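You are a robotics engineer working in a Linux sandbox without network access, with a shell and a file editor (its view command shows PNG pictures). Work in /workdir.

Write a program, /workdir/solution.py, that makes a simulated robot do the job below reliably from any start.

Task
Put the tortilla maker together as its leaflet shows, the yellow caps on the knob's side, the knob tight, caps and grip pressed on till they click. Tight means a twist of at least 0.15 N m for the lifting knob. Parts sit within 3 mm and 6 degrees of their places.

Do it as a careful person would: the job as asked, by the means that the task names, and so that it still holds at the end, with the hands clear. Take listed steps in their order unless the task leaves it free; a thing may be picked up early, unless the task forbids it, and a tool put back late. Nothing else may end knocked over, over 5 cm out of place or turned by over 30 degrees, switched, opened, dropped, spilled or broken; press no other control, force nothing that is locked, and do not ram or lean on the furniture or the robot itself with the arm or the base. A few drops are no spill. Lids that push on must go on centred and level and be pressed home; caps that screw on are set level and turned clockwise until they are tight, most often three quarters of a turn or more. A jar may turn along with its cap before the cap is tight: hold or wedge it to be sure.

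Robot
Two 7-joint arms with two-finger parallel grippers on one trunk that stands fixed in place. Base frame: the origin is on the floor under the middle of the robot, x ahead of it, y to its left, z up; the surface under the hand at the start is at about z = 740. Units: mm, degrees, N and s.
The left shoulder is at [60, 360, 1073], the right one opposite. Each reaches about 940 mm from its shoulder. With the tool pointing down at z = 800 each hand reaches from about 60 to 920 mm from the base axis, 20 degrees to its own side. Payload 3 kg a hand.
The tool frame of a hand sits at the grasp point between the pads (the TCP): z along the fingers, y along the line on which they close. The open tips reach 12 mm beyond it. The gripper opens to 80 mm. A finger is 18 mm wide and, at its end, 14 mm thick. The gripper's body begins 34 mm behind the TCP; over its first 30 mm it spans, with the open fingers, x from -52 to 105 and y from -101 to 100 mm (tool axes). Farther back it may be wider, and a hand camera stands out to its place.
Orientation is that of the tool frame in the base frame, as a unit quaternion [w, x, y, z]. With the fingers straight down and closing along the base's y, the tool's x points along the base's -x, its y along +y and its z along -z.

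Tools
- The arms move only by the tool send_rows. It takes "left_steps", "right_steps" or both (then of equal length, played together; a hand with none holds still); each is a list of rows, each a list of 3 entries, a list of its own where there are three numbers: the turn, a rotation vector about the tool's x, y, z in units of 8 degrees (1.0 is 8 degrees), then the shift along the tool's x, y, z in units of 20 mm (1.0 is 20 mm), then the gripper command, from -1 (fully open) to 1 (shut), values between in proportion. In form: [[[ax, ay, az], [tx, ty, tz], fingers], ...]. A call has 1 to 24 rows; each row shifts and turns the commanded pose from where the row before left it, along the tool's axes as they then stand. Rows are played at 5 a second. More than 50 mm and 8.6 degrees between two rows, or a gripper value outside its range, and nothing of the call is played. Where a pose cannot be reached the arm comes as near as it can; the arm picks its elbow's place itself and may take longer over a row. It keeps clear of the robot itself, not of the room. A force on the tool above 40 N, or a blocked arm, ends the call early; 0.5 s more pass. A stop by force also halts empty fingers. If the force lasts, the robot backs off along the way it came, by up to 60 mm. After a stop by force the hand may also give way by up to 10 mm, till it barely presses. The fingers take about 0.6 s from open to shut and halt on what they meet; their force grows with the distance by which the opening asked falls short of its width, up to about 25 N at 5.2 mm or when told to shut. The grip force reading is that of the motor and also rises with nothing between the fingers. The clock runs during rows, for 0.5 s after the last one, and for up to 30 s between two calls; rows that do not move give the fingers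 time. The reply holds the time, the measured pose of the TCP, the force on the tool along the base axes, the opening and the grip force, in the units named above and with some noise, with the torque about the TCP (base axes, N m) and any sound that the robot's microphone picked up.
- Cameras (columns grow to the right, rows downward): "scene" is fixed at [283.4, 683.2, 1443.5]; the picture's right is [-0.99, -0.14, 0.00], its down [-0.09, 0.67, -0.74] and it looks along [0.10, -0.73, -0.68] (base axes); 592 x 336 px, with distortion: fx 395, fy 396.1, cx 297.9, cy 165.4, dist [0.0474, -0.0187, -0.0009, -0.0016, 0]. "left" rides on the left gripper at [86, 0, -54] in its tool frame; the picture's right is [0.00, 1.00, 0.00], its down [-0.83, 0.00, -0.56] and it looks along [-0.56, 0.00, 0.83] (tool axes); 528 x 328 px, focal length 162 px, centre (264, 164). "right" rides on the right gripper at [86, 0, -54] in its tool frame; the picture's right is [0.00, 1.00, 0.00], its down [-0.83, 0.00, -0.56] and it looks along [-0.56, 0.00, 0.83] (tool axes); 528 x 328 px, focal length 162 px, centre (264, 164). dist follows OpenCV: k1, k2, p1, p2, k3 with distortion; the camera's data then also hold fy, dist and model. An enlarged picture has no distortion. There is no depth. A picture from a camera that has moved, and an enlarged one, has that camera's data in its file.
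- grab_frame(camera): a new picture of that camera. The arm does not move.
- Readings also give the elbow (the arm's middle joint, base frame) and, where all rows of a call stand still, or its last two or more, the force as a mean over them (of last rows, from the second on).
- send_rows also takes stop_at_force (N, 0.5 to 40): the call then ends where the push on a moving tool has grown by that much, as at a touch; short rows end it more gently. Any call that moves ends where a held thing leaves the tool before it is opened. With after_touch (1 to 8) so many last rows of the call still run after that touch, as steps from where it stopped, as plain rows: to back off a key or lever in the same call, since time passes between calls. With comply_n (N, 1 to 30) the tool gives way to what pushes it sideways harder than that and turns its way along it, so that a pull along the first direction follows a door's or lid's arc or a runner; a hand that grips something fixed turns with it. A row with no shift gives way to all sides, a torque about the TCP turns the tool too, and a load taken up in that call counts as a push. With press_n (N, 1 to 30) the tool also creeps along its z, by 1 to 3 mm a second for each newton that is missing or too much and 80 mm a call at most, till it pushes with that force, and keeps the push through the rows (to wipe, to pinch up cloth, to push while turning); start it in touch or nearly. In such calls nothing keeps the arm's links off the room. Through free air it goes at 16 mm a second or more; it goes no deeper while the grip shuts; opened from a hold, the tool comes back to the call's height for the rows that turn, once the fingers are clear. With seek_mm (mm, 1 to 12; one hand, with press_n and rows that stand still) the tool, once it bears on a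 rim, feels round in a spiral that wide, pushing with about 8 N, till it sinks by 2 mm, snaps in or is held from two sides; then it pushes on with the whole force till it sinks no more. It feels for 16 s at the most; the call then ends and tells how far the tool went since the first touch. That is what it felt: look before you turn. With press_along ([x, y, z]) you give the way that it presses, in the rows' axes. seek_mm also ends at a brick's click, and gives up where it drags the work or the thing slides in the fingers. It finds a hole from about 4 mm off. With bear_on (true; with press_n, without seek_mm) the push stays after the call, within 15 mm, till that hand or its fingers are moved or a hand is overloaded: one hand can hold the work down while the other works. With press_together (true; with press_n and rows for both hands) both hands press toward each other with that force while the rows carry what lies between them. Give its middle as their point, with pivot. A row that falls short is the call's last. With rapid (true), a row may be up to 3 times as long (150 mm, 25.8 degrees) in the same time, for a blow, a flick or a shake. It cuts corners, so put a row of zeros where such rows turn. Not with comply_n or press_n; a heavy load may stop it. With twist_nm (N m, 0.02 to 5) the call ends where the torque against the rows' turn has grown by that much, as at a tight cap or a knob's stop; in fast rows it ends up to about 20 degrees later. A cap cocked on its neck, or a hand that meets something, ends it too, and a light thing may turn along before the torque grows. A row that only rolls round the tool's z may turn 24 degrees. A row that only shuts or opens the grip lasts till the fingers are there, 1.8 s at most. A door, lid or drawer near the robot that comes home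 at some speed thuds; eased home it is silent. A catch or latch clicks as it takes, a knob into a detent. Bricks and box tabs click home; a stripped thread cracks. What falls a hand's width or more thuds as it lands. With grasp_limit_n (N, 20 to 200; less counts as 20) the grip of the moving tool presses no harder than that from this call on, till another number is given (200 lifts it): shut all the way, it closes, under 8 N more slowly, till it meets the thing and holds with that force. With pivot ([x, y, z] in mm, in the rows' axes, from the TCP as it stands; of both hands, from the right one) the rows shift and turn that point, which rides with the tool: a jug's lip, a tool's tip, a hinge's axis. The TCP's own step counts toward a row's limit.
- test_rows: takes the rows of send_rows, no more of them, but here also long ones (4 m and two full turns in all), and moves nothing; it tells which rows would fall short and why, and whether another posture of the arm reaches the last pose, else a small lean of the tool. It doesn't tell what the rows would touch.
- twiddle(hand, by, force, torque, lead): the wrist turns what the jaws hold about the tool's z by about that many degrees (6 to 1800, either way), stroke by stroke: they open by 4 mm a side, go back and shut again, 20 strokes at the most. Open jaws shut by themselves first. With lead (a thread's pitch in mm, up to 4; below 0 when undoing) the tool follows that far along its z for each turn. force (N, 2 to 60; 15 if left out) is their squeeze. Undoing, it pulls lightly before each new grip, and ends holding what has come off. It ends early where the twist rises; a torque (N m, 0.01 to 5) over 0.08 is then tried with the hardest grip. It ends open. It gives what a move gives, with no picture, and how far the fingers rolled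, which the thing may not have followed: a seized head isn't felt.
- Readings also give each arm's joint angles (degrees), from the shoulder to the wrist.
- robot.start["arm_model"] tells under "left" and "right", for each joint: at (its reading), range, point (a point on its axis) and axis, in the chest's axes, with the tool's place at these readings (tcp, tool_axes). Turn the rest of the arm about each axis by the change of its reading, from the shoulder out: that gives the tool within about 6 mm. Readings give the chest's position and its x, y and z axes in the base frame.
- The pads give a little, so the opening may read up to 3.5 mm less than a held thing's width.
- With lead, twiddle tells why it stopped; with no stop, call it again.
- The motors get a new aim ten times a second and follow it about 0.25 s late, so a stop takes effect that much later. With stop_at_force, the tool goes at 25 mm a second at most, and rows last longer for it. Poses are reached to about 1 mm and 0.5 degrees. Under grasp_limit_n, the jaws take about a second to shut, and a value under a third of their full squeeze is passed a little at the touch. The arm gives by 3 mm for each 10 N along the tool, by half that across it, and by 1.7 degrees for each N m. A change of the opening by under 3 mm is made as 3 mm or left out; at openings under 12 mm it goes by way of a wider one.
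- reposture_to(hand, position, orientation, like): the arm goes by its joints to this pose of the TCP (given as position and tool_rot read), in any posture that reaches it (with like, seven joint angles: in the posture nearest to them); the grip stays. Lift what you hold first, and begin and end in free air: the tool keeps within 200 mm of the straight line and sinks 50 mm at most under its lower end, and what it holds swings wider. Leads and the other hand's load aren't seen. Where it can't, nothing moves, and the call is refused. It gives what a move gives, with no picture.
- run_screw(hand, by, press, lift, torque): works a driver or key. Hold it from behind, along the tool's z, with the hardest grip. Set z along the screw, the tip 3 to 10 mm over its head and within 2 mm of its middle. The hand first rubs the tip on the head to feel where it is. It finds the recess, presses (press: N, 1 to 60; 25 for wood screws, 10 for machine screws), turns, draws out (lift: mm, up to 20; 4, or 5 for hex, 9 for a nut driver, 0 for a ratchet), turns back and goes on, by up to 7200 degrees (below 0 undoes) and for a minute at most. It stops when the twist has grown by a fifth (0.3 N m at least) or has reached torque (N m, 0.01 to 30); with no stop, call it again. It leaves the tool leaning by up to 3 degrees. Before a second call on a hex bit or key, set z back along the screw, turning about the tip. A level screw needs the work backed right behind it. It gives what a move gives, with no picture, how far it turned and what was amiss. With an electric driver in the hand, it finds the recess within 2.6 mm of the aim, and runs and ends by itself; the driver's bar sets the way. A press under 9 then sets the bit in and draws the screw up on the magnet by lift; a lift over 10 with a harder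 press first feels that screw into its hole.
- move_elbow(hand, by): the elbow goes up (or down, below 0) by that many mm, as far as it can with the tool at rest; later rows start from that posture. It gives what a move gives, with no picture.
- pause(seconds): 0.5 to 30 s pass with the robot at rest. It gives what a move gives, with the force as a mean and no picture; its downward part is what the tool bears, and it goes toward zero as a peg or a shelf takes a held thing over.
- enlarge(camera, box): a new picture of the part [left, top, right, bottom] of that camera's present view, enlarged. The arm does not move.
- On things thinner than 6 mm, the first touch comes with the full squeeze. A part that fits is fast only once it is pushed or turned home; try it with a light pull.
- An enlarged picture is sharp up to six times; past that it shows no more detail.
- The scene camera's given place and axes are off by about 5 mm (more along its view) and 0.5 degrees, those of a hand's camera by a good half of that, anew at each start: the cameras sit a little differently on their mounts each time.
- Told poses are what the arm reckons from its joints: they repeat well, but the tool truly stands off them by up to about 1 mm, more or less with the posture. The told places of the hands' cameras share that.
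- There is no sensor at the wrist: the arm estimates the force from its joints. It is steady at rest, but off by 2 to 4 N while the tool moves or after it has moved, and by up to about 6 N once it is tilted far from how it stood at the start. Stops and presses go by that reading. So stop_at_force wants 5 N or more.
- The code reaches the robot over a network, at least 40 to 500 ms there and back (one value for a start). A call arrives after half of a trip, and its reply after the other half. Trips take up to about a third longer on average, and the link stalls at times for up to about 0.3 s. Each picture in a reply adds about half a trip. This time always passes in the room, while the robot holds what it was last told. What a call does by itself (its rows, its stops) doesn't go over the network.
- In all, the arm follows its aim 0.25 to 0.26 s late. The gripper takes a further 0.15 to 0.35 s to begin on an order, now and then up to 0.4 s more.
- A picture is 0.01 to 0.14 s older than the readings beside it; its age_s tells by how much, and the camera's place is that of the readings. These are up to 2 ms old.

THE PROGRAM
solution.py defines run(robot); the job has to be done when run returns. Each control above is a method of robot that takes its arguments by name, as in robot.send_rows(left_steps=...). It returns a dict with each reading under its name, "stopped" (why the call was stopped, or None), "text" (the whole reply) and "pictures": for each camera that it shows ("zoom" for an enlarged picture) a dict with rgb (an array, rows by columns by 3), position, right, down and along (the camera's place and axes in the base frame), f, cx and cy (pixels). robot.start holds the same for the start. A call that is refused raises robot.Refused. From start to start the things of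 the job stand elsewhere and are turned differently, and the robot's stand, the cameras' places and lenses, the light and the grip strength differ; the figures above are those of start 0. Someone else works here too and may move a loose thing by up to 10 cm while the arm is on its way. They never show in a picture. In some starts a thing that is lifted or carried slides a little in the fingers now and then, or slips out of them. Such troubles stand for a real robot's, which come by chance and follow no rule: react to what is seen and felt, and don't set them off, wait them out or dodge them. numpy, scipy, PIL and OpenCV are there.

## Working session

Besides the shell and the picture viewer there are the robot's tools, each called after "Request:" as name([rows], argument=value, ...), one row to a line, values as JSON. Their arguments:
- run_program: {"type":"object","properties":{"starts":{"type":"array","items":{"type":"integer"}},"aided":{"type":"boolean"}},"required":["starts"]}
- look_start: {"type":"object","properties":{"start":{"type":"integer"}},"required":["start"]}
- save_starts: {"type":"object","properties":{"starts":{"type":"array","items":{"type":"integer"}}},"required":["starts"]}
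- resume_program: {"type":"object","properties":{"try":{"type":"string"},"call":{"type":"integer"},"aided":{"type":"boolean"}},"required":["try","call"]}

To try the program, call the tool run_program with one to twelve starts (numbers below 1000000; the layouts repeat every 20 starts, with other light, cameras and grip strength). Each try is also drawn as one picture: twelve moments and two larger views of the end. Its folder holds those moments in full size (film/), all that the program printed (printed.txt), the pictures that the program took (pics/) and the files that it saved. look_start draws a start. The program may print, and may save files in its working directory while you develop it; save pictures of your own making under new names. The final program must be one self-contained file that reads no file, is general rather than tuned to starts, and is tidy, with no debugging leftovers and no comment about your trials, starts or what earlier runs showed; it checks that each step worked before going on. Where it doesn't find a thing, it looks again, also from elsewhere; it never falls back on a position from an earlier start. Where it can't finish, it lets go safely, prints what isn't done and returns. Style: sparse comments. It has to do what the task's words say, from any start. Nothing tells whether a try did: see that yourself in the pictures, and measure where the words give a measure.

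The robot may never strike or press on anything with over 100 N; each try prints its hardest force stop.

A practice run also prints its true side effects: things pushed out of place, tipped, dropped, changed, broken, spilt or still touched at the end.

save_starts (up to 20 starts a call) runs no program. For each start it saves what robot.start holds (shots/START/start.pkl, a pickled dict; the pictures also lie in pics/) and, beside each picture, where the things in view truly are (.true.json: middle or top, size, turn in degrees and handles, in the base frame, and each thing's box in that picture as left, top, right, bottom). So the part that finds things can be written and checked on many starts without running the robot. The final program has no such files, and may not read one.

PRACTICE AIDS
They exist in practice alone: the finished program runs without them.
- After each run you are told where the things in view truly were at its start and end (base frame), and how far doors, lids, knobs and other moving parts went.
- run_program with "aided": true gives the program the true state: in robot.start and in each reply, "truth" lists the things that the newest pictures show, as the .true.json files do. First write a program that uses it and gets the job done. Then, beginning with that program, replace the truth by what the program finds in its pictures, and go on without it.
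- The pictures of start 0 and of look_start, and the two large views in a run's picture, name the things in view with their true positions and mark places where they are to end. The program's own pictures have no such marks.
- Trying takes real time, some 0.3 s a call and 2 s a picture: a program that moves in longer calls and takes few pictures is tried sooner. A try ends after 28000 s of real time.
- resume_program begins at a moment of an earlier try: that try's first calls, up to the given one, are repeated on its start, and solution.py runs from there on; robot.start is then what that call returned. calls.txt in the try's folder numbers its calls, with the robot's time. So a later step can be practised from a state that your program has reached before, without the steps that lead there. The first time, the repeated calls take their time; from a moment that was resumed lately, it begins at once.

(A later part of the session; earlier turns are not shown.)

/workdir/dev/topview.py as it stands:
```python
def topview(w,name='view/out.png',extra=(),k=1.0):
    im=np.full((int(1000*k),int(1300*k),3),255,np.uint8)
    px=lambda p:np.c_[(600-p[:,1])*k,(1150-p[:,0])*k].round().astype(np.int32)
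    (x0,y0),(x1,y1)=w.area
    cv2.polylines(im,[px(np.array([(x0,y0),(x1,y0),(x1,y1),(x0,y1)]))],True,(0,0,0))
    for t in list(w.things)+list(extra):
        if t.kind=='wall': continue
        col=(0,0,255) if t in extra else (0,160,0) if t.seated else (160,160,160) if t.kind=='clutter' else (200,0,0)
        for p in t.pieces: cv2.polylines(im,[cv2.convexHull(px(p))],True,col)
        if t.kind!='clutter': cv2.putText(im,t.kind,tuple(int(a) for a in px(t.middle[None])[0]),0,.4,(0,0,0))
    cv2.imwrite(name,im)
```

```bash
cd /workdir && cat src/i_skill.py src/d_vision.py
```

```text
# ---------------------------------------------------------------- handling parts

SPIRAL = np.array([0.3 * np.sqrt(k) * np.array([0, np.sin(2.4 * k), np.cos(2.4 * k)]) for k in range(18)])


def inspect(arm, thing):
    """Measures a loose part from close by, and makes sure that it and its neighbours are where they were."""
    world = arm.world
    arm.rest()
    if forget_moved(world, [arm.look(box=(0, 0, 1, 1))], thing.middle):
        raise Failed("something has been moved")
    views = [arm.look(thing.points)]
    level = grounded(thing)
    start, freedom = (thing.pose, (3, 3, 0.7, 0.5, 0.5, 3)) if level is None else (level, FLAT)
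    others = [] if thing.kind in SPURS else LOOKALIKES.get(thing.kind, [])
    fits = [refit(world, views, thing, freedom, start=start @ other) for other in [UPRIGHT] + others]
    shown = lambda T: thing.shape.edges[views[0].outline(thing.shape, T, screens_for(thing, world.things))[0], 14].sum()
    T, score = max([(fits[0][0], fits[0][1] + 0.03)] + fits[1:], key=lambda r: (r[1] - 0.4) * shown(r[0]))
    log("inspect", thing.kind, [(round(s, 2), round(shown(U))) for U, s in fits], T[:3, 3] - thing.pose[:3, 3], angle(T, thing.pose))  # DEV
    same, thing.pose = alike(thing.kind, T, thing.pose, 5, 7), T
    if score < (0.45 if same else 0.75):
        world.forget(thing)
    if score < 0.45 or not same:
        raise Failed(f"the {thing.kind} does not lie as it did")


def close_on(thing, grasp, loose=True):
    arm, world = grasp.arm, grasp.arm.world
    log("take", thing.kind, arm.side, thing.middle, grasp.cost, rotvec(grasp.tool))  # DEV
    thing.pose = grasp.start
    world.misses.append((arm, thing.pose @ grasp.tool))
    arm.other.park()
    arm.fingers(grasp.width + SLACK)
    arm.travel(raised(backed(thing.pose @ grasp.tool, 25), 25))
    if loose:
        inspect(arm, thing)
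    arm.go(backed(thing.pose @ grasp.tool, 25), 60)
    left = advance(arm, 25 * arm.aim[:3, 2], 9, 25)
    if left < 2.5 or advance(arm, left * arm.aim[:3, 2], 9, 8) < 3:
        arm.fingers(0)
    log("closed", arm.gap, arm.read("grasp_force"), arm.read("force"))  # DEV
    if not -4 < arm.gap - grasp.width < 2:
        if loose:
            world.forget(thing)
        raise Failed(f"the fingers missed the {thing.kind}")
    world.misses.pop()


def take(thing, grasp):
    arm = grasp.arm
    close_on(thing, grasp)
    arm.bear(thing)
    arm.go(raised(arm.aim, 30), 50)
    arm.rest()
    see_held(arm)


def release(arm, width):
    thing, arm.held = arm.held, None
    if thing:
        thing.pose = arm.pose @ arm.hold
    arm.fingers(width + SLACK)
    if stopped := arm.line(backed(arm.aim, 25), 60):
        raise Failed(f"the {arm.side} hand is caught ({stopped})")
    arm.aim = arm.pose
    arm.go(raised(arm.aim, 25), 100)


def see_base(world, views, kinds=("base", "short post", "tall post")):
    """Measures the base with its posts. The more of it the plate hides, the more of its pose is taken as known."""
    base, firm = world.base, [t for t in world.assembly if t.kind in kinds]
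    others, freedom = [t for t in world.things if t not in firm], (3, 3, 2, 0.3, 0.3, 3)
    for plate in world.all("plate"):
        freedom = FLAT if plate.seated else freedom if plate in world.around() else (3, 3, 0, 0, 0, 0)
    start = shift(*base.pose[:2, 3], np.median(world.heights)) @ turn(Z, heading(base.pose[:3, 0]))
    T, score = refit(world, views, joined(firm), freedom, start=start, known=others)
    if score < 0.45:
        raise Failed("the base is not where it was")
    if freedom[2]:
        world.heights.append(T[2, 3])
    world.carry(T @ inv(base.pose))


def align(arm, seat, gap, focus=None, anchor=None):
    """Brings the held part to the gap before its seat, seeing both in the same pictures.

    anchor is the mating part, a point on it, and where that point belongs on the base."""
    world, thing = arm.world, arm.held
    for limit in (1, 1, 1, 1.5, 2):
        arm.rest()
        thing.pose = arm.pose @ arm.hold
        close = [] if focus is None else [near(apply(thing.pose, focus), 26)]
        views = [arm.look(points) for points in [world.base.points, thing.points] + close]
        see_held(arm, views[1:])
        see_base(world, views)
        goal = world.base.pose @ seat @ inv(arm.hold)
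        if anchor:
            mate, point, place = anchor
            seen = refit(world, views, mate, (1, 1, 0, 0, 0, 0.3))[0]
            error = apply(inv(world.base.pose) @ seen, point) - place
            goal = shift(world.base.pose[:3, :3] @ (error - error @ unit(gap) * unit(gap))) @ goal
            log("anchor", apply(inv(world.base.pose) @ seen, point) - place)  # DEV
        if arm.room(goal) < -0.5 or arm.chain.solve(goal, passes=1)[0] is None:
            raise Failed(f"the {thing.kind} has slid too far in the fingers")
        T = shift(world.base.pose[:3, :3] @ gap) @ goal
        settled = distance(T, arm.aim) < 1.3 * limit and angle(T, arm.aim) < limit ** 2
        log("align", thing.kind, "daim", T[:3, 3] - arm.aim[:3, 3], angle(T, arm.aim), "hold", arm.hold[:3, 3], "base", world.base.pose[:3, 3], rotvec(world.base.pose))  # DEV
        arm.go(T, 30, stop_at_force=10)
        if settled:
            return
    raise Failed(f"the {thing.kind} does not hold still")


def advance(arm, way, force, speed=15):
    """Moves till the push has grown by the force. Returns how much of the way is left."""
    start = arm.pose
    offset = arm.aim @ inv(start)
    if arm.line(shift(way) @ arm.aim, speed, stop_at_force=force):
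        arm.aim = offset @ arm.pose
    left = float((start[:3, 3] + way - arm.pose[:3, 3]) @ unit(way))
    log("advance", way, "moved", arm.pose[:3, 3] - start[:3, 3], "left", left, arm.read("force"), bool(arm.world.state["stopped"]))  # DEV
    return left


def lower(arm, drop, force, short=2.7):
    """Lowers the held part till it is at most so far short, trying a little aside where it catches."""
    goal = raised(arm.aim, -drop)
    for aside in 1.4 * np.roll(SPIRAL[:14], -1, axis=1):
        if aside.any():
            arm.line(shift(aside + drop * Z) @ goal, 10)
        if (drop := advance(arm, -drop * Z, force, 20 if drop > 15 else 9)) < short:
            return
    raise Failed(f"the {arm.held.kind} does not go down into its place")


def press(arm, direction, force, rows=4, **options):
    start = arm.pose  # DEV
    along = (direction @ arm.pose[:3, :3]).tolist()
    arm.world.play({arm: [arm.aim] * rows}, press_n=force, press_along=along, **options)
    log("press", options, "moved", arm.pose[:3, 3] - start[:3, 3], arm.read("force"), brief(arm.world.state))  # DEV


def check_seat(arm, thing, seat, limit=3.0, turn_limit=4.0):
    """Looks whether a part that has been let go lies in its seat."""
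    world = arm.world
    arm.rest()
    views = [arm.look(world.base.points), arm.look(thing.points)]
    see_base(world, views)
    thing.pose, score = refit(world, views, thing, (2, 2, 2, 2, 2, 2))
    goal = world.base.pose @ seat
    thing.seated = False  # DEV
    log("check", thing.kind, score, apply(inv(world.base.pose), thing.middle) - apply(seat, thing.shape.middle), rotvec(inv(goal) @ thing.pose))  # DEV
    if score < 0.45 or not alike(thing.kind, thing.pose, goal, limit, turn_limit):
        raise Failed(f"the {thing.kind} is not in its place")
    thing.seated = True


def set_down(arm, grasp):
    arm.travel(raised(grasp.goal, 25) @ inv(arm.hold))
    arm.rest()
    see_held(arm)
    arm.go(raised(grasp.goal, 6) @ inv(arm.hold), 40)
    advance(arm, -7.5 * Z, 6, 10)
    release(arm, grasp.width)


def best_of(plans):
    return min(((thing, plan) for thing, plan in plans if plan), key=lambda p: p[1].cost, default=(None, None))


def plan_clearing(world, things):
    """A loose part that keeps the hands from one of these, and a way to move it off."""
    others = [t for t in world.around() if t.kind in GRASPS and not t.seated]
    for thing, other in itertools.product(things, others):
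        if other is not thing and other.clearance(thing.points) < 40 and picks(world, thing, [other]):
            if grasp := plan_stopover(world, None, other, picks(world, other)):
                return other, grasp
    return None, None


def shoved(thing, point, way, steps=8):
    """The poses that a part on the table goes through while a point of it is moved along the way."""
    poses = [thing.pose]
    for at in np.linspace(point, point + way, steps, endpoint=False):
        lever = (at - apply(poses[-1], thing.shape.middle)) * (1, 1, 0)
        spin = np.cross(lever, way / steps)[2] / (lever @ lever + (thing.shape.size / 4) ** 2)
        poses.append(shift(at + way / steps) @ turn(Z, np.degrees(spin)) @ shift(-at) @ poses[-1])
    return poses


def ways_out(world, thing):
    """The pushes that best open a part to the fingers, each as its worth, a point of the part and a way."""
    if thing.kind == "lever" and abs(thing.pose[2, 0]) > 0.55:  # from its narrow side, a rising push rolls it over
        return [(0, thing.middle, s * unit(np.cross(thing.pose[:3, 1], Z)) + 3 * Z) for s in (-10, 10)]
    sizes, found = thing.shape.hi - thing.shape.lo, []
    spots = [0] if sizes.max() < 60 else [0, -sizes.max() / 3, sizes.max() / 3]
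    for spot, length, a in itertools.product(spots, (15, 30, 45, 70, 130), range(0, 360, 15)):
        point, way = thing.middle + spot * thing.pose[:3, sizes.argmax()], length * turn(Z, a)[:3, 0]
        poses = shoved(thing, point, way)
        rooms = [leeway(world, thing, T) for T in poses]
        if min(rooms) > min(rooms[0], 2) - 1.5 and abs(unit(point - thing.middle) @ unit(way)) < 0.6:
            found.append((min(rooms[-1], 32) - length / 10, point, way, Thing(thing.kind, poses[-2])))
    found = [(worth + 4 * min(len(picks(world, moved, [thing])), 10), point, way)
             for worth, point, way, moved in sorted(found, key=lambda f: f[0])[-80:]]
    return sorted(found, key=lambda f: f[0])[-25:]


def rake(world, thing):
    """Frees a low part that the fingers can't get around: pushes it from behind, or else draws it under the fingertips."""
    points, options = thing.points - thing.middle * (1, 1, 0), []
    foot, top = points[:, 2].min(), points[np.linalg.norm(points[:, :2], axis=1) < 20, 2].max()
    ways = ways_out(world, thing)
    for (worth, point, way), arm, yaw, pitch in itertools.product(ways, world.arms.values(), range(0, 360, 30), (0, 12, -12)):
        heights = [top] if way[2] else [foot + 5, foot + 0.6 * (top - foot)]
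        touches = [(0, height, 2 * k + 3 * bool(yaw % 90)) for k, height in enumerate(heights)]
        touches += [(0, top + 2, 10), (5, top + 2, 14)] * np.allclose(point, thing.middle)
        for ahead, height, cost in touches:
            T = backed(pinch(np.r_[point[:2], height] + ahead * unit(way), heading(way) + yaw, pitch), 11)
            options.append((cost + abs(pitch) / 4 + 12 * world.repeats(arm, T) - worth, arm, T, way, height > top))
    for _, arm, T, way, on_top in sorted(options, key=lambda o: o[0]):
        start = T
        while not on_top and (lack := 4 - thing.clearance(apply(start, hand_shape(0).skin))) > 1.5:
            start, way = shift(-lack * unit(way)) @ start, way + lack * unit(way)
        if all(arm.effort(shift(step) @ start, 0, [thing]) < 7 for step in (0 * Z, way, way / 2, 40 * Z)):
            log("rake", thing.kind, thing.middle, way, on_top, arm.side, start[:3, 3], rotvec(T), _)  # DEV
            world.misses.append((arm, T))
            arm.other.park()
            arm.fingers(0)
            arm.travel(raised(start, 30))
            advance(arm, -(30 + 6 * on_top) * Z, 6, 12)
            arm.line(raised(arm.aim, -2 * on_top), 10)
            arm.line(shift(way) @ arm.aim, 20, stop_at_force=14 if on_top else 7)
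            return arm.go(raised(arm.aim, 45), 60)


def draw_base_near(world, x=630):
    """Draws the base toward the robot by a post, as far as x, so that the hands get at its far end."""
    posts = [t for t in world.assembly if "post" in t.kind]
    way = min(world.base.pose[0, 3] - x, world.base.points[:, 0].min() - world.area[0, 0])
    while way > 15 and min(t.clearance(world.base.points - (way + 5) * X) for t in world.around(world.assembly)) < 3:
        way -= 5
    if way <= 15 or not posts:
        return
    post = min(posts, key=lambda t: t.pose[0, 3])
    grasp = cheapest(picks(world, post), [shift(-way * X) @ post.pose], lambda g, goal: strain(g, goal, world.assembly))
    if not grasp:
        return
    close_on(post, grasp, loose=False)
    left = advance(grasp.arm, -way * X, 22, 25)
    world.carry(shift((left - way) * X))
    release(grasp.arm, grasp.width)
    grasp.arm.rest()
    see_base(world, [grasp.arm.look(world.base.points)])


def fetch(world, task):
    """Picks up a part and brings it before one of its seats. Returns the grasp and that seat."""
    for _ in range(5):
        on_base = [t for t in world.loose(task.kind) if world.base.is_within(25, np.r_[t.middle[:2], TABLE])]
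        options = {thing: picks(world, thing) for thing in on_base or world.loose(task.kind)}
        thing, grasp = best_of((t, plan_placing(world, task, t, grasps)) for t, grasps in options.items())
        limit = grasp.cost - 3 if grasp else np.inf
        moved, move = best_of((t, plan_stopover(world, task, t, grasps, limit))
                              for t, grasps in options.items() if grasps and limit > 10)
        if not grasp and not move:
            moved, move = plan_clearing(world, options)
        if move:
            take(moved, move)
            set_down(move.arm, move)
        elif grasp:
            seat = inv(world.base.pose) @ grasp.goal
            take(thing, grasp)
            grasp.arm.travel(world.base.pose @ shift(task.entry) @ seat @ inv(grasp.arm.hold))
            grasp.arm.entry = grasp.arm.aim
            return grasp, seat
        else:
            break
    for thing, grasps in options.items():
        if not grasps and thing.middle[0] > world.base.points[:, 0].max() and world.base.is_within(90, thing.middle):
            draw_base_near(world, max(480, world.base.pose[0, 3] - 80))
        if not picks(world, thing) and np.ptp(thing.points[:, 2]) < max(50, thing.shape.size / 3):
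            rake(world, thing)
        world.forget(thing)
    raise Failed(f"no way to bring the {task.kind} to its place" if options else f"the {task.kind} is nowhere to be seen")


# ---------------------------------------------------------------- pictures and edge fits

def told_pose(picture):
    return frame(picture["position"], [picture["right"], picture["down"], picture["along"]])


def contrast(slope, dark_side):
    light = slope.mean(-1)
    strength = np.sqrt(light ** 2 + 2 * ((slope - light[..., None]) ** 2).sum(-1))
    return np.where(dark_side * light < 0, 0.25 * strength, strength)


class View:
    def __init__(self, picture, pose, hand=None):
        self.pose = pose
        self.hand = hand
        self.screens = hand.solids[:7] if hand else []
        self.tint = None  # the table's colour to this camera
        self.f = picture["f"]
        self.centre = np.array([picture["cx"], picture["cy"]]) - 0.5
        self.rgb = np.asarray(picture["rgb"])
        self.smooth = cv2.GaussianBlur(self.rgb.astype(np.float32), (0, 0), 0.7)

    def project(self, points):
        p = apply(inv(self.pose), points)
        return p[..., :2] / np.maximum(p[..., 2:], 1) * self.f + self.centre

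    def inside(self, uv, margin=2):
        return ((uv >= margin) & (uv <= np.array(self.rgb.shape[1::-1]) - 1 - margin)).all(-1)

    def cover(self, pieces, margin):
        """The pixels on which these convex sets of points fall."""
        mask = np.zeros(self.rgb.shape[:2], np.uint8)
        for points in pieces:
            points = points[apply(inv(self.pose), points)[:, 2] > 8]
            if len(points):
                cv2.fillConvexPoly(mask, cv2.convexHull(self.project(points).round().astype(np.int32)), 1)
        return cv2.dilate(mask, None, iterations=margin) > 0

    def chroma(self):
        return -np.diff(np.log(self.smooth + 3), axis=2)

    def mask(self, colour):
        warmth, yellowness = np.moveaxis(self.chroma - self.tint, 2, 0)
        redness, light = warmth - 0.52 * yellowness, self.smooth[..., 1]
        grey = (warmth + yellowness < -0.22) & (np.abs(redness) < 0.12)
        if colour == "shade":
            reach = int(self.f / 30) * 2 + 1
            surroundings = cv2.morphologyEx(light, cv2.MORPH_CLOSE, np.ones((reach, reach)))
            return (light < 0.75 * surroundings) & ~grey & (np.abs(redness + 0.03) < 0.1)
        table = (np.abs(redness) < 0.07) & (np.abs(warmth + yellowness) < 0.17)
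        return {"table": table, "other": ~table | (light < 60),
                "walnut": (redness > 0.07) & (redness < 0.3), "red": redness > 0.35, "yellow": redness < -0.13,
                "white": grey & (light > 85), "steel": grey | (light < 60) & (warmth < 0.08),
                "vivid": np.abs(redness) > 0.09}[colour]

    def outline(self, shape, T, screens=()):
        """Rows and body-frame points of the shape's edges that show in this picture."""
        eye = self.pose[:3, 3]
        rows, points = shape.seen_from(apply(inv(T), eye))
        world = apply(T, points)
        keep = self.inside(self.project(world), 4)
        keep[keep] = ~hidden(world[keep], eye, self.screens + list(screens))
        return rows[keep], points[keep]

    def trace(self, shape, T, reach, screens=()):
        """Finds, across each visible edge and up to reach mm from it, the nearest strong step."""
        rows, points = self.outline(shape, T, screens)
        if not len(rows):
            return None
        edges = shape.edges[rows]
        world = apply(T, points)
        uv = self.project(world)
        run = self.project(apply(T, points + 0.1 * edges[:, 3:6])) - uv
        normal = unit(run)[:, ::-1] * (-1, 1)
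        size = apply(inv(self.pose), world)[:, 2] / self.f
        width = np.maximum(reach / size, 1.5)
        pitch = max(0.5, np.median(width) / 24)
        steps = np.arange(-int(width.max() / pitch) - 4, int(width.max() / pitch) + 5) * pitch
        spread = np.linspace(-10, 10, 5) * np.clip(size, 0.6, 2)[:, None]
        grid = uv[:, None, None] + spread[:, :, None, None] * run[:, None, None] + steps[:, None] * normal[:, None, None]
        strips = cv2.remap(self.smooth, grid.reshape(len(rows), -1, 2).astype(np.float32), None, cv2.INTER_LINEAR,
                           borderMode=cv2.BORDER_REPLICATE).reshape(len(rows), 5, -1, 3).mean(1)
        strips /= strips.mean(1, keepdims=True) + 25
        k = max(1, round(1 / pitch))
        slope, steps = strips[:, 2 * k:] - strips[:, :-2 * k], steps[k:-k]
        strength = contrast(slope, edges[:, 13:14])
        left, mid, right = strength[:, :-2], strength[:, 1:-1], strength[:, 2:]
        worth = np.sqrt(mid) * (mid >= left) * (mid > right) * np.exp(-(steps[1:-1] / width[:, None]) ** 2)
        pick = np.arange(len(rows)), worth.argmax(1)
        left, mid, right = left[pick], mid[pick], right[pick]
        offset = steps[1:-1][pick[1]] + pitch * np.clip((right - left) / (4 * mid - 2 * left - 2 * right + 1e-9), -1, 1)
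        sure = np.clip((mid - 0.025) / 0.075, 0, 1) * (worth.max(1) > 0.03)
        return {"view": self, "rows": rows, "points": points, "normal": normal, "size": size, "sure": sure,
                "weight": edges[:, 14], "found": uv + offset[:, None] * normal, "offset": offset, "width": width}


def sweep(views, shape, T, moves, blur, screens=()):
    """How well the edges of the shape at T fall on the pictures' edges after each of the moves."""
    total, count = np.zeros(len(moves)), 1e-9
    for view in views:
        rows, points = view.outline(shape, T, screens)
        if len(rows) < 6:
            continue
        thin = slice(None, None, len(rows) // 150 + 1)
        edges, world = shape.edges[rows][thin], apply(T, points[thin])
        sigma = blur * view.f / np.linalg.norm(world.mean(0) - view.pose[:3, 3])
        image = cv2.GaussianBlur(np.log(view.smooth + 25), (0, 0), max(sigma, 0.5))
        ends = np.stack([world, world + edges[:, 3:6] @ T[:3, :3].T])
        uv, ahead = view.project(np.einsum("mij,knj->kmni", moves[:, :3, :3], ends) + moves[:, None, :3, 3])
        across = unit(ahead - uv)[..., ::-1] * (-1, 1) * max(sigma, 1)
        a, b = (cv2.remap(image, (uv + s * across).astype(np.float32), None, cv2.INTER_LINEAR,
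                          borderMode=cv2.BORDER_REPLICATE) for s in (1, -1))
        strength = contrast(a - b, edges[:, 13]) * view.inside(uv)
        total += strength / (strength + 0.15) @ edges[:, 14]
        count += edges[:, 14].sum()
    return total / count


def motions(axes, v):
    moves = np.tile(np.eye(4), (len(v), 1, 1))
    moves[:, :3, :3], moves[:, :3, 3] = Rotation.from_rotvec(v[:, 3:], degrees=True).as_matrix(), v[:, :3]
    return axes @ moves @ inv(axes)


def moves_about(axes, *ranges):
    """All combinations of shifts along and turns about the axes."""
    return motions(axes, np.stack(np.meshgrid(*ranges), -1).reshape(-1, 6))


def span(limit, step):
    return np.arange(-limit, limit + step / 2, step)


def misses(traces, T):
    """Distances, in pixels, from the shape's edges to the steps that were found."""
    return np.concatenate([np.sum((t["view"].project(apply(T, t["points"])) - t["found"]) * t["normal"], 1)
                           for t in traces])


def gather(traces, key):
    return np.concatenate([t[key] for t in traces])


def robust_step(residual, x, sigma, traces, rounds=4):
    """Gauss-Newton step with outliers faded out and a prior of spread sigma about zero."""
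    r0 = residual(x)
    free = np.flatnonzero(sigma)
    J = np.stack([(residual(x + 1e-3 * np.eye(len(x))[k]) - r0) / 1e-3 for k in free], 1)
    trust = gather(traces, "sure") * gather(traces, "weight")
    width = gather(traces, "width")
    prior = np.diag(1 / sigma[free] ** 2)
    dx = np.zeros(len(free))
    for scale in np.linspace(0.7, 0.3, rounds):
        w = trust / (1 + ((r0 + J @ dx) / (scale * width)) ** 2) ** 2 / np.maximum(1, width / 3) ** 2
        dx = -np.linalg.solve(J.T @ (J * w[:, None]) + prior, J.T @ (w * r0) + prior @ x[free])
    x = x.copy()
    x[free] += dx
    return x


def trace_all(views, shape, T, reach, screens=()):
    return [t for t in (v.trace(shape, T, reach, screens) for v in views) if t]


def support(views, shape, T, screens=(), tolerance=0.6):
    """The share of the shape's visible edges that the pictures bear out."""
    traces = trace_all(views, shape, T, 1.5 * tolerance, screens)
    if not traces or len(gather(traces, "rows")) < 8:
        return 0.0
    close = np.abs(gather(traces, "offset")) < np.maximum(tolerance / gather(traces, "size"), 1.0)
    return float(np.average(close * gather(traces, "sure"), weights=gather(traces, "weight")))


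def fit(views, shape, T, sigma, reaches=(4, 2, 1, 0.5), screens=(), axes=None):
    """Moves the shape onto its edges. sigma is its freedom along and about the axes (default: the base's)."""
    axes = shift(apply(T, shape.skin.mean(0))) if axes is None else axes
    rest = inv(axes) @ T
    x = np.zeros(6)
    for reach in reaches:
        traces = trace_all(views, shape, axes @ motion(x) @ rest, reach, screens)
        if traces:
            x = robust_step(lambda v: misses(traces, axes @ motion(v) @ rest), x, np.array(sigma, float), traces)
    T = axes @ motion(x) @ rest
    return T, support(views, shape, T, screens, max(0.6, 0.6 * reaches[-1]))
```

```bash
cd /workdir && cat src/c_parts.py dev/off.py dev/ed.py dev/score.py
```

```text
# ---------------------------------------------------------------- the parts
# The base's frame: x toward the notch and the knob, y toward the short posts, z up from the table.

def cross_hole(shape, half, y, z):
    for s in (-1, 1):
        shape.circle((s * half, y, z), s * X, 4.5, hole=True, weight=1.5)
    return shape


def base_shape():
    shape = Shape(3).cage((-85, -125, 0), (85, 125, 24), skip=(Z, -Z)).block((-85, -125, 0), (85, 125, 20))
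    for s in (-1, 1):
        shape.block((-85, s * 71, 0), (85, s * 125, 24)).block((71, s * 16, 0), (85, s * 71, 24))
        shape.line((-85, s * 125, 24), (85, s * 125, 24), Z, s * Y).line((85, s * 16, 24), (85, s * 125, 24), Z, X)
        for t in (-1, 1):
            shape.recess(s * 26 - 7.2, t * 103 - 11.2, s * 26 + 7.2, t * 103 + 11.2, 24, weight=2)
    shape.block((-85, -71, 0), (-71, 71, 24)).line((-85, -125, 24), (-85, 125, 24), Z, -X)
    pocket = [(85, 16), (71, 16), (71, 71), (-71, 71), (-71, -71), (71, -71), (71, -16), (85, -16)]
    for a, b in zip(pocket, pocket[1:]):
        shape.line((*a, 24), (*b, 24), Z, Z, dark=1, weight=0.4)
    return shape.line((85, -16, 20), (85, 16, 20), Z, X, weight=0.4)


def notch_shape():
    """What tells the base's two long sides apart: the notch's walls, and the unbroken rim across from them."""
    shape = Shape(2).line((-71, -13, 22.5), (-71, 13, 22.5), Z, Z)
    return shape.line((73, 16, 22.5), (83, 16, 22.5), Z, Z).line((73, -16, 22.5), (83, -16, 22.5), Z, Z)


def liner_shape():
    return (Shape(3).sheet((-69.3, -69.3, 0), (69.3, 69.3, 3.8), (X, Y, -X, -Y)).sheet((69.3, -14.8, 0), (98, 14.8, 3.8), (Y, -Y))
            .box((91, -14.5, 3.8), (98, 14.5, 21.7), 0.6, skip=(-Z,)))


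def post_shape(height):
    shape = Shape(2).box((-10, -15, 16), (10, 15, height), 0.8).box((-7, -11, 0), (7, 11, 16), 0.3, skip=(Z,))
    return cross_hole(shape, 10, 0, height - 17)


def plate_shape():
    shape = Shape(3).box((-80, -87, 0), (80, 86, 20), 0.8, skip=(-Z,)).box((-14.8, -81, 20), (14.8, 118, 45), 0.8)
    return cross_hole(shape, 14.8, 103, 33).rod((55, -51, 20), Z, 11, 2.5, (False, True))


def lever_shape():
    shape = Shape(3).box((-15, -118, 0), (15, 125, 22), 0.8).rod((0, 125, 11), Y, 24, 7, (False, True))
    return cross_hole(shape, 15, -103, 11)


def holder_shape():
    shape = Shape(4).box((-95, -22, 0), (95, 22, 21), skip=(-Z,))
    for x in (-72, -24, 24, 72):
        shape.recess(x - 8, -12, x + 8, 12, 21)
    return shape


def rest_shape():
    shape = Shape(4).box((-100, -60, 0), (100, 60, 6), skip=(-Z,))
    rails = [(-15, 15, 39, 14, 14)] + [r for y in (-43, -3) for r in ((48, 56, y, 9.5, 10.5), (-62, -20, y, 4.5, 15))]
    for (x0, x1, y, inner, top), s in itertools.product(rails, (-1, 1)):
        shape.block((x0, y + s * inner, 6), (x1, y + s * (inner + 3), top))
    for kind, T in ON_REST:
        shape.join(SHAPES[kind], T, solid=False)
    return shape


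def leaflet_shape():
    """The leaning board, with y along its foot and z up its face."""
    return Shape(6).cage((0, -210, 0), (0.1, 210, 297), skip=(X,)).block((0, -210, 0), (14, 210, 297), 20)


@functools.cache
def hand_shape(opening):
    shape = Shape()
    finger = ((9, 0, 14.4, -5, 11.3), (10, 7, 22, -18, -5), (10.5, 12, 27, -34, -18))
    for s, (half, inner, outer, z0, z1) in itertools.product((-1, 1), finger):
        shape.block((-half, s * (opening / 2 + inner), z0), (half, s * (opening / 2 + outer), z1), 4)
    for lo, hi in (((-20, -101, -60), (20, 101, -34)), ((-30, -103, -140), (30, 103, -60)),
                   ((-52, -19, -87), (-20, 19, -47)), ((68, -16, -87), (107, 16, -47)), ((30, -8, -100), (68, 8, -66))):
        shape.block(lo, hi)
    return shape


def pad_shape(opening):
    """The borders of the dark finger pads, as the hand's own camera sees them."""
    shape, g = Shape(0.8), opening / 2
    for s in (-1, 1):
        for a, b in (((8.79, 9.36, -4), (8.79, 9.36, 9)), ((8.8, 8.1, 10.55), (8.8, 1.8, 10.55)),
                     ((-8.8, 1.5, -4.56), (-8.8, 7.8, -4.56)), ((-7, 7.975, -5), (7, 7.975, -5))):
            shape.line((a[0], s * (g + a[1]), a[2]), (b[0], s * (g + b[1]), b[2]), X, X, dark=-s)
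    return shape


SHAPES = {
    "base": base_shape(), "liner": liner_shape(), "short post": post_shape(66), "tall post": post_shape(90),
    "plate": plate_shape(), "lever": lever_shape(), "holder": holder_shape(), "leaflet": leaflet_shape(),
    "pin": Shape(1.5).rod((1, 0, 0), X, 17, 9).rod((18, 0, 0), X, 72.3, 4, (False, True)).rod((90.3, 0, 0), X, 11, 2.8, (False, True)),
    "cap": Shape(1.2).rod((0, 0, 0), X, 17.4, 8.95).circle((0, 0, 0), -X, 3.85, hole=True, weight=0.5),
    "grip": Shape(2).rod((0, 0, 0), X, 54, 13).circle((0, 0, 0), -X, 8.1, hole=True).circle((60, 0, 0), X, 8.7),
    "knob": Shape(1.5).rod((0, 0, 0), Z, 10, 9.9, (True, False)).rod((0, 0, 14), Z, 10, 14).circle((0, 0, 28), Z, 9, weight=0.3),
}
ON_REST = [("grip", shift(-30, 39, 19))] + [(kind, shift(x, y, 15)) for kind, x in (("pin", -90), ("cap", 43)) for y in (-43, -3)]
SHAPES["rest"] = rest_shape()
ROUND = {"pin": X, "cap": X, "grip": X, "knob": Z}


def twins(kind):
    """The turns after which a part looks as before."""
    if kind == "lever":
        return [np.eye(4), shift(0, 0, 22) @ turn(Y, 180)]
    return [np.eye(4), turn(Z, 180)] if kind in ("short post", "tall post", "holder") else [np.eye(4)]


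class Thing:
    def __init__(self, kind, pose, shape=None):
        self.kind = kind
        self.pose = pose
        self.shape = shape or SHAPES[kind]
        self.seated = False

    @property
    def middle(self):
        return apply(self.pose, self.shape.middle)

    @property
    def points(self):
        return apply(self.pose, self.shape.skin)

    @property
    def pieces(self):
        return [apply(self.pose, points) for points in self.shape.pieces]

    @property
    def solids(self):
        return self.shape.placed(self.pose)

    def is_within(self, reach, point):
        local = (point - self.pose[:3, 3]) @ self.pose[:3, :3]
        return max(*(self.shape.lo - local), *(local - self.shape.hi)) < reach

    def clearance(self, points, radii=0.0, cap=40.0):
        local = apply(inv(self.pose), points)
        radii = np.broadcast_to(radii, len(local))
        outside = functools.reduce(np.maximum, np.maximum(self.shape.lo - local, local - self.shape.hi).T)
        near = outside - radii < cap
        return float((clearances(local[near], self.shape.solids) - radii[near]).min(initial=cap)) if near.any() else cap


import glob
for f in sorted(glob.glob('/workdir/src/*.py'))+['/workdir/dev/devtools.py']: exec(compile(open(f).read(),f,'exec'))
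class Fake:
    start={}; Refused=Exception; n=0; clock=0; t0=time.time()
SPY=Fake()
def log(*a): print(*a)
def show(*a): pass
def load(run,k): return restore(Fake(),f'/workdir/runs/{run}/cp_{k}.pkl')
def load(run,k):
    global CP
    d=pickle.load(open(f'/workdir/runs/{run}/cp_{k}.pkl','rb')); CP=((run,k),d); r=Fake(); r.start=d['start']
    w=World(r); dev_restore(w); return w
_load=load
def load(run,k):
    w=_load(run,k) if not isinstance(k,str) else None
    if w is None:
        global CP
        d=pickle.load(open(f'/workdir/runs/{run}/cp_{k}.pkl','rb')); CP=((run,0),d); r=Fake(); r.start=d['start']; w=World(r); dev_restore(w)
    d=CP[1]; w.state.update(d.get('state',{}))
    for h,(i,hold,e) in d.get('held',{}).items(): a=w.arms[h]; a.held,a.hold,a.entry=w.things[i],hold,e
    return w
def why(arm,q0,q1):
    w=arm.world; worst={}
    for q in np.linspace(q0,q1,30):
        T=arm.chain.forward(q)[0]
        for t in w.around():
            for n,c in (('hand',t.clearance(apply(T,hand_shape(round(arm.gap)).skin))),('links',t.clearance(*arm.links(q))),('held',t.clearance(apply(T@arm.hold,arm.held.shape.skin)) if arm.held else 99)):
                if c<14: worst[n,t.kind]=round(min(c,worst.get((n,t.kind),99)))
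        c=arm.apart(q,arm.other.read('joint angles'))
        if c<14: worst['arm']=round(min(c,worst.get('arm',99)))
    return worst
exec(open('/workdir/dev/topview.py').read())
def load_views(path):
    d=pickle.load(open(path,'rb')); out=[]
    for p in d['views']:
        v=View(dict(rgb=cv2.imdecode(p['png'],1),f=p['f'],cx=p['c'][0],cy=p['c'][1]),p['pose'],Thing('hand',p['tool'],hand_shape(p['gap']))); v.tint=p['tint']; out.append(v)
    return out,unpack_things(d['things']),d['area']
def sheet(ims,cols=3,name='out'):
    ims=list(ims)
    while len(ims)%cols: ims.append(np.zeros_like(ims[0]))
    cv2.imwrite(f'/workdir/view/{name}.png',np.vstack([np.hstack(ims[i:i+cols]) for i in range(0,len(ims),cols)]))
def reason(arm,T,opening,ignore=()):
    w=arm.world; q,cost=arm.chain.solve(T,passes=1)
    if q is None: return 'ik'
    if arm.apart(q,arm.other.home_joints)<15: return 'apart'
    pieces=hand_shape(round(opening)).pieces; c,s=arm.links(q)
    for n,p,r in (('fing',apply(T,np.vstack(pieces[:6])),0),('body',apply(T,np.vstack(pieces[6:])),2),('wrist',c[:3],s[:3]+10),('fore',c[3:-1],s[3:-1]+10),('elbow',c[-1:],s[-1:]+10)):
        if (p[:,2]-r).min()-TABLE<.8: return n+'-table'
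        for t in w.around(ignore):
            if (d:=t.clearance(p,r))<.8: return f'{n}-{t.kind[:5]}{d:.0f}'
    return f'{arm.effort(T,opening,ignore):.0f}'
def table(w,thing,pose=None,way=3,ignore=(),k=0):
    pose=max(same_poses(thing),key=lambda T:T[2,2]) if pose is None else pose
    point,widths,pitches=GRASPS[thing.kind]; point=point[k]
    for arm in w.arms.values():
        for yaw,width in widths.items():
            o=[]
            for p in pitches:
                T=pose@backed(pinch(point,yaw,p),way)
                if T[2,2]<=-.45 and abs(T[2,1])<=.55: o.append(f'{p:.0f}:'+reason(arm,T,width+8,ignore))
            if o: print(' ',arm.side[0],yaw,' '.join(o))
def shot(run,n,w=None):
    """View of call n of a run (uses the calibrated mounts of w)"""
    import json
    w=w or load(run,1); raw=open(f'/workdir/runs/{run}/raw.txt').read(); i=raw.index(f'#{n} enlarge'); side='left' if "'left'" in raw[i:i+45] else 'right'
    first=int(re.match(r'#(\d+)',raw).group(1)); off=0
    gap=float(re.findall(side+r'_finger_gap: ([\d.]+)',raw[:i])[-1]); a=w.arms[side]
    f=sorted(glob.glob(f'/workdir/runs/{run}/pics/*_zoom.png'),key=lambda f:int(f.split('/')[-1].split('_')[0]))[len(re.findall(r'^#\d+ enlarge',raw[:i],re.M))][:-4]; p=json.load(open(f+'.json')); p['rgb']=cv2.imread(f+'.png')[:,:,::-1].copy()
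    tool=told_pose(p)@inv(a.told_mount); v=View(p,tool@a.mount,Thing('hand',tool,hand_shape(round(gap)))); v.tint=a.tint; return v
def raw_view(run,n,w,side,gap=26):
    import json
    a=w.arms[side]; f=f'/workdir/runs/{run}/pics/{n:03d}_zoom'; p=json.load(open(f+'.json')); p['rgb']=cv2.imread(f+'.png')[:,:,::-1].copy()
    tool=told_pose(p)@inv(a.told_mount); v=View(p,tool@a.mount,Thing('hand',tool,hand_shape(round(gap)))); v.tint=a.tint; return v
def raw_scan(run,first,w):
    ns=sorted(int(f.split('/')[-1].split('_')[0]) for f in glob.glob(f'/workdir/runs/{run}/pics/*_zoom.png')); ns=[n for n in ns if n>=first][:32]
    return [raw_view(run,n,w,'left' if k<16 else 'right') for k,n in enumerate(ns)]
import glob,re
def sub(old,new,count=1):
    hits=[p for p in glob.glob('/workdir/src/*.py')+['/workdir/dev/devtools.py'] if old in open(p).read()]
    assert len(hits)==1,(hits,old)
    s=open(hits[0]).read(); assert count==0 or s.count(old)==count,(s.count(old),old)
    open(hits[0],'w').write(s.replace(old,new))
def redef(name,new):
    """replace def name (top-level or method, by indentation of new)"""
    ind=re.match(r' *',new.lstrip('\n')).group() if new.strip() else ('    ' if name.startswith('.') else '')
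    name=name.lstrip('.')
    pat=re.compile(r'^'+ind+r'def '+name+r'\(.*\n(?:(?:'+ind+r' .*)?\n)*',re.M)
    hits=[p for p in glob.glob('/workdir/src/*.py') if pat.search(open(p).read())]
    assert len(hits)==1,(hits,name)
    s=open(hits[0]).read(); assert len(pat.findall(s))==1,name
    open(hits[0],'w').write(pat.sub(lambda m:(new.strip('\n')+m.group()[len(m.group().rstrip('\n')):]) if new.strip() else '',s))
import sys,numpy as np
G=[[(14,0)],[(26,103),(-26,103)]]; G=[G[0],G[1],G[1]]+[[(26,-103),(-26,-103)]]*2+[[(0,15.5)]]*2+[[(-2.5,103),(-2.5,-103)]]*2+[[(55,-51)]]+[[(46,103),(46,-103)]]*2+[[(0,155)]]
N='liner sp sp tp tp plate lever pin pin knob cap cap grip'.split()
for l in sys.stdin:
    v=list(map(float,l.split())); s,bx,by,yaw=v[:4]; P=np.array(v[4:]).reshape(-1,2)-(bx,by)
    d=P[1]+P[2]-P[3]-P[4]; a=np.radians(np.clip((np.degrees(np.arctan2(d[1],d[0]))-90-yaw+180)%360-180,-.5,.5)+yaw)
    Q=P@np.array([[np.cos(a),-np.sin(a)],[np.sin(a),np.cos(a)]])
    e=[min(np.linalg.norm(q-g) for g in gs) for q,gs in zip(Q,G)]; k=int(np.argmax(e)); print(int(s),'worst',N[k],round(e[k],1))
```

```bash
cd /workdir && ls runs/059_start243 | head -40; ls runs/059_start243/pics | wc -l; grep -n "true_up\|CHECKPOINT\|anchor" runs/059_start243/log.txt | cut -c1-200 | tail -32; tail -25 runs/059_start243/log.txt | cut -c1-220
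```

```text
calls.txt
cp_0.pkl
cp_1.pkl
cp_10.pkl
cp_11.pkl
cp_12.pkl
cp_13.pkl
cp_14.pkl
cp_15.pkl
cp_16.pkl
cp_17.pkl
cp_18.pkl
cp_2.pkl
cp_3.pkl
cp_4.pkl
cp_5.pkl
cp_6.pkl
cp_7.pkl
cp_8.pkl
cp_9.pkl
film
film.png
fit_0105_001_liner.jpg
fit_0111_002_liner.jpg
fit_0117_003_liner.jpg
fit_0117_004_base.jpg
fit_0121_005_liner.jpg
fit_0121_006_base.jpg
fit_0136_007_base.jpg
fit_0136_008_liner.jpg
fit_0141_009_short.jpg
fit_0141_010_short.jpg
fit_0147_011_short.jpg
fit_0147_012_short.jpg
fit_0153_013_short.jpg
fit_0153_014_short.jpg
fit_0153_015_base.jpg
fit_0158_016_short.jpg
fit_0158_017_short.jpg
fit_0158_018_base.jpg
516
77:[260 322s r431] CHECKPOINT 8
92:[301 367s r487] CHECKPOINT 9
93:[305 372s r493] true_up plate 0.96 [ 0.08 -0.62 -0.  ] [-0.53 -0.83 -0.  ]
97:[318 390s r511] true_up plate 0.96 [ 0.05 -0.16  0.  ] [-0.23 -0.27  0.  ]
102:[336 410s r533] anchor [0.01 0.05 0.  ]
104:[341 413s r537] anchor [-0.04  0.07  0.  ]
125:[381 444s r589] CHECKPOINT 10
136:[420 526s r700] anchor [-2.12  2.99  0.  ]
138:[425 529s r705] anchor [-1.67  2.22  0.  ]
144:[567 709s r1024] CHECKPOINT 11
145:[571 715s r1031] true_up plate 0.79 [2.44 0.48 0.  ] [-2.97 -1.35  0.  ]
149:[586 735s r1057] true_up plate 0.77 [0.35 0.11 0.  ] [-0.37 -0.15  0.  ]
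150:[586 735s r1057] CHECKPOINT 12
160:[619 774s r1105] CHECKPOINT 13
161:[623 780s r1113] true_up lever 0.91 [ 0.07 -1.11  0.  ] [ 1.03 -1.11  0.  ]
165:[635 795s r1129] true_up lever 0.96 [0.06 0.33 0.  ] [-1.2   0.33  0.  ]
169:[651 813s r1152] true_up lever 0.95 [-0.82  0.25  0.  ] [-1.13  0.25  0.  ]
186:[693 880s r1230] anchor [ 0.45 -0.04  0.  ]
188:[698 883s r1234] anchor [ 0.29 -0.03  0.  ]
208:[738 914s r1301] CHECKPOINT 14
215:[761 952s r1359] anchor [ 0.32 -0.18  0.  ]
217:[766 955s r1374] anchor [ 0.17 -0.07  0.  ]
226:[782 976s r1436] CHECKPOINT 15
233:[800 1005s r1478] anchor [2.   0.27 0.  ]
235:[805 1008s r1484] anchor [2.39 0.47 0.  ]
244:[821 1029s r1535] CHECKPOINT 16
250:[843 1063s r1587] anchor [1.02 1.17 0.  ]
252:[848 1066s r1594] anchor [ 0.83 -0.39  0.  ]
261:[866 1092s r1659] CHECKPOINT 17
262:[870 1100s r1668] true_up lever 0.81 [ 1.24 -0.17  0.  ] [ 1.65 -0.17  0.  ]
266:[885 1120s r1692] true_up lever 0.82 [ 0.18 -0.02  0.  ] [ 0.08 -0.02  0.  ]
267:[885 1120s r1692] CHECKPOINT 18
[812 1018s r1509] squeeze [14.48 15.48] 4.67 [ -0.5 -14.5  -0.2]
[821 1029s r1535] CHECKPOINT 16
[821 1029s r1541] take grip right [ 419.08 -330.71  758.5 ] 6.97 [-180.    0.    0.]
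[826 1040s r1549] inspect grip [(0.91, 137), (0.74, 144)] [ 0.39 -0.93  0.  ] 0.14
[828 1043s r1551] advance [  0.   0. -25.] moved [  1.   -0.1 -24.1] left 0.90 [0.3 0.3 0.3] False
[829 1044s r1553] closed 25.10 29.3 [0.3 0.3 0.4]
[839 1062s r1582] advance [12.95 -1.19 -0.  ] moved [13.3 -1.7  0.1] left -0.40 [-0.1  1.  -1.3] False
[843 1063s r1587] anchor [1.02 1.17 0.  ]
[843 1063s r1587] align grip daim [-7.38 -0.35  0.36] 0.57 hold [-31.13  -0.1    7.87] base [ 429.53 -115.43  739.34] [ -0.    -0.   -95.17]
[848 1066s r1594] anchor [ 0.83 -0.39  0.  ]
[848 1066s r1594] align grip daim [-0.45  0.76 -0.04] 0.28 hold [-31.06  -0.07   7.91] base [ 429.11 -114.89  739.34] [ -0.    -0.   -95.19]
[851 1073s r1614] advance [-24.4    2.24   0.  ] moved [-23.    1.2   0.3] left 1.49 [ 3.8  1.9 -1.4] False
[851 1073s r1614] squeeze [3.61 2.  ] 0.00 [ 3.8  1.9 -1.4]
[852 1074s r1618] squeeze [8.83 7.52] 0.39 [ 9.   1.4 -2.4]
[853 1075s r1622] squeeze [13.23 11.83] 0.24 [13.4  1.3 -2.4]
[854 1076s r1626] squeeze [16.99 15.84] 0.54 [17.2  1.5 -2. ]
[855 1077s r1631]   > send_rows heard: snap
[855 1077s r1631] squeeze [19.23 18.24] 1.77 [19.4  1.  -1.5]
[866 1092s r1659] CHECKPOINT 17
[870 1100s r1668] true_up lever 0.81 [ 1.24 -0.17  0.  ] [ 1.65 -0.17  0.  ]
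[870 1100s r1668] take lever right [ 444.35 -118.26  819.34] 2.84 [127.28 127.28  -0.  ]
[874 1108s r1673] advance [ -0.   0. -25.] moved [ -0.1  -0.2 -25.3] left -0.30 [ 1.1  1.2 -0.6] False
[875 1109s r1676] closed 30.00 29.0 [1.2 0.9 0.2]
[885 1120s r1692] true_up lever 0.82 [ 0.18 -0.02  0.  ] [ 0.08 -0.02  0.  ]
[885 1120s r1692] CHECKPOINT 18
```

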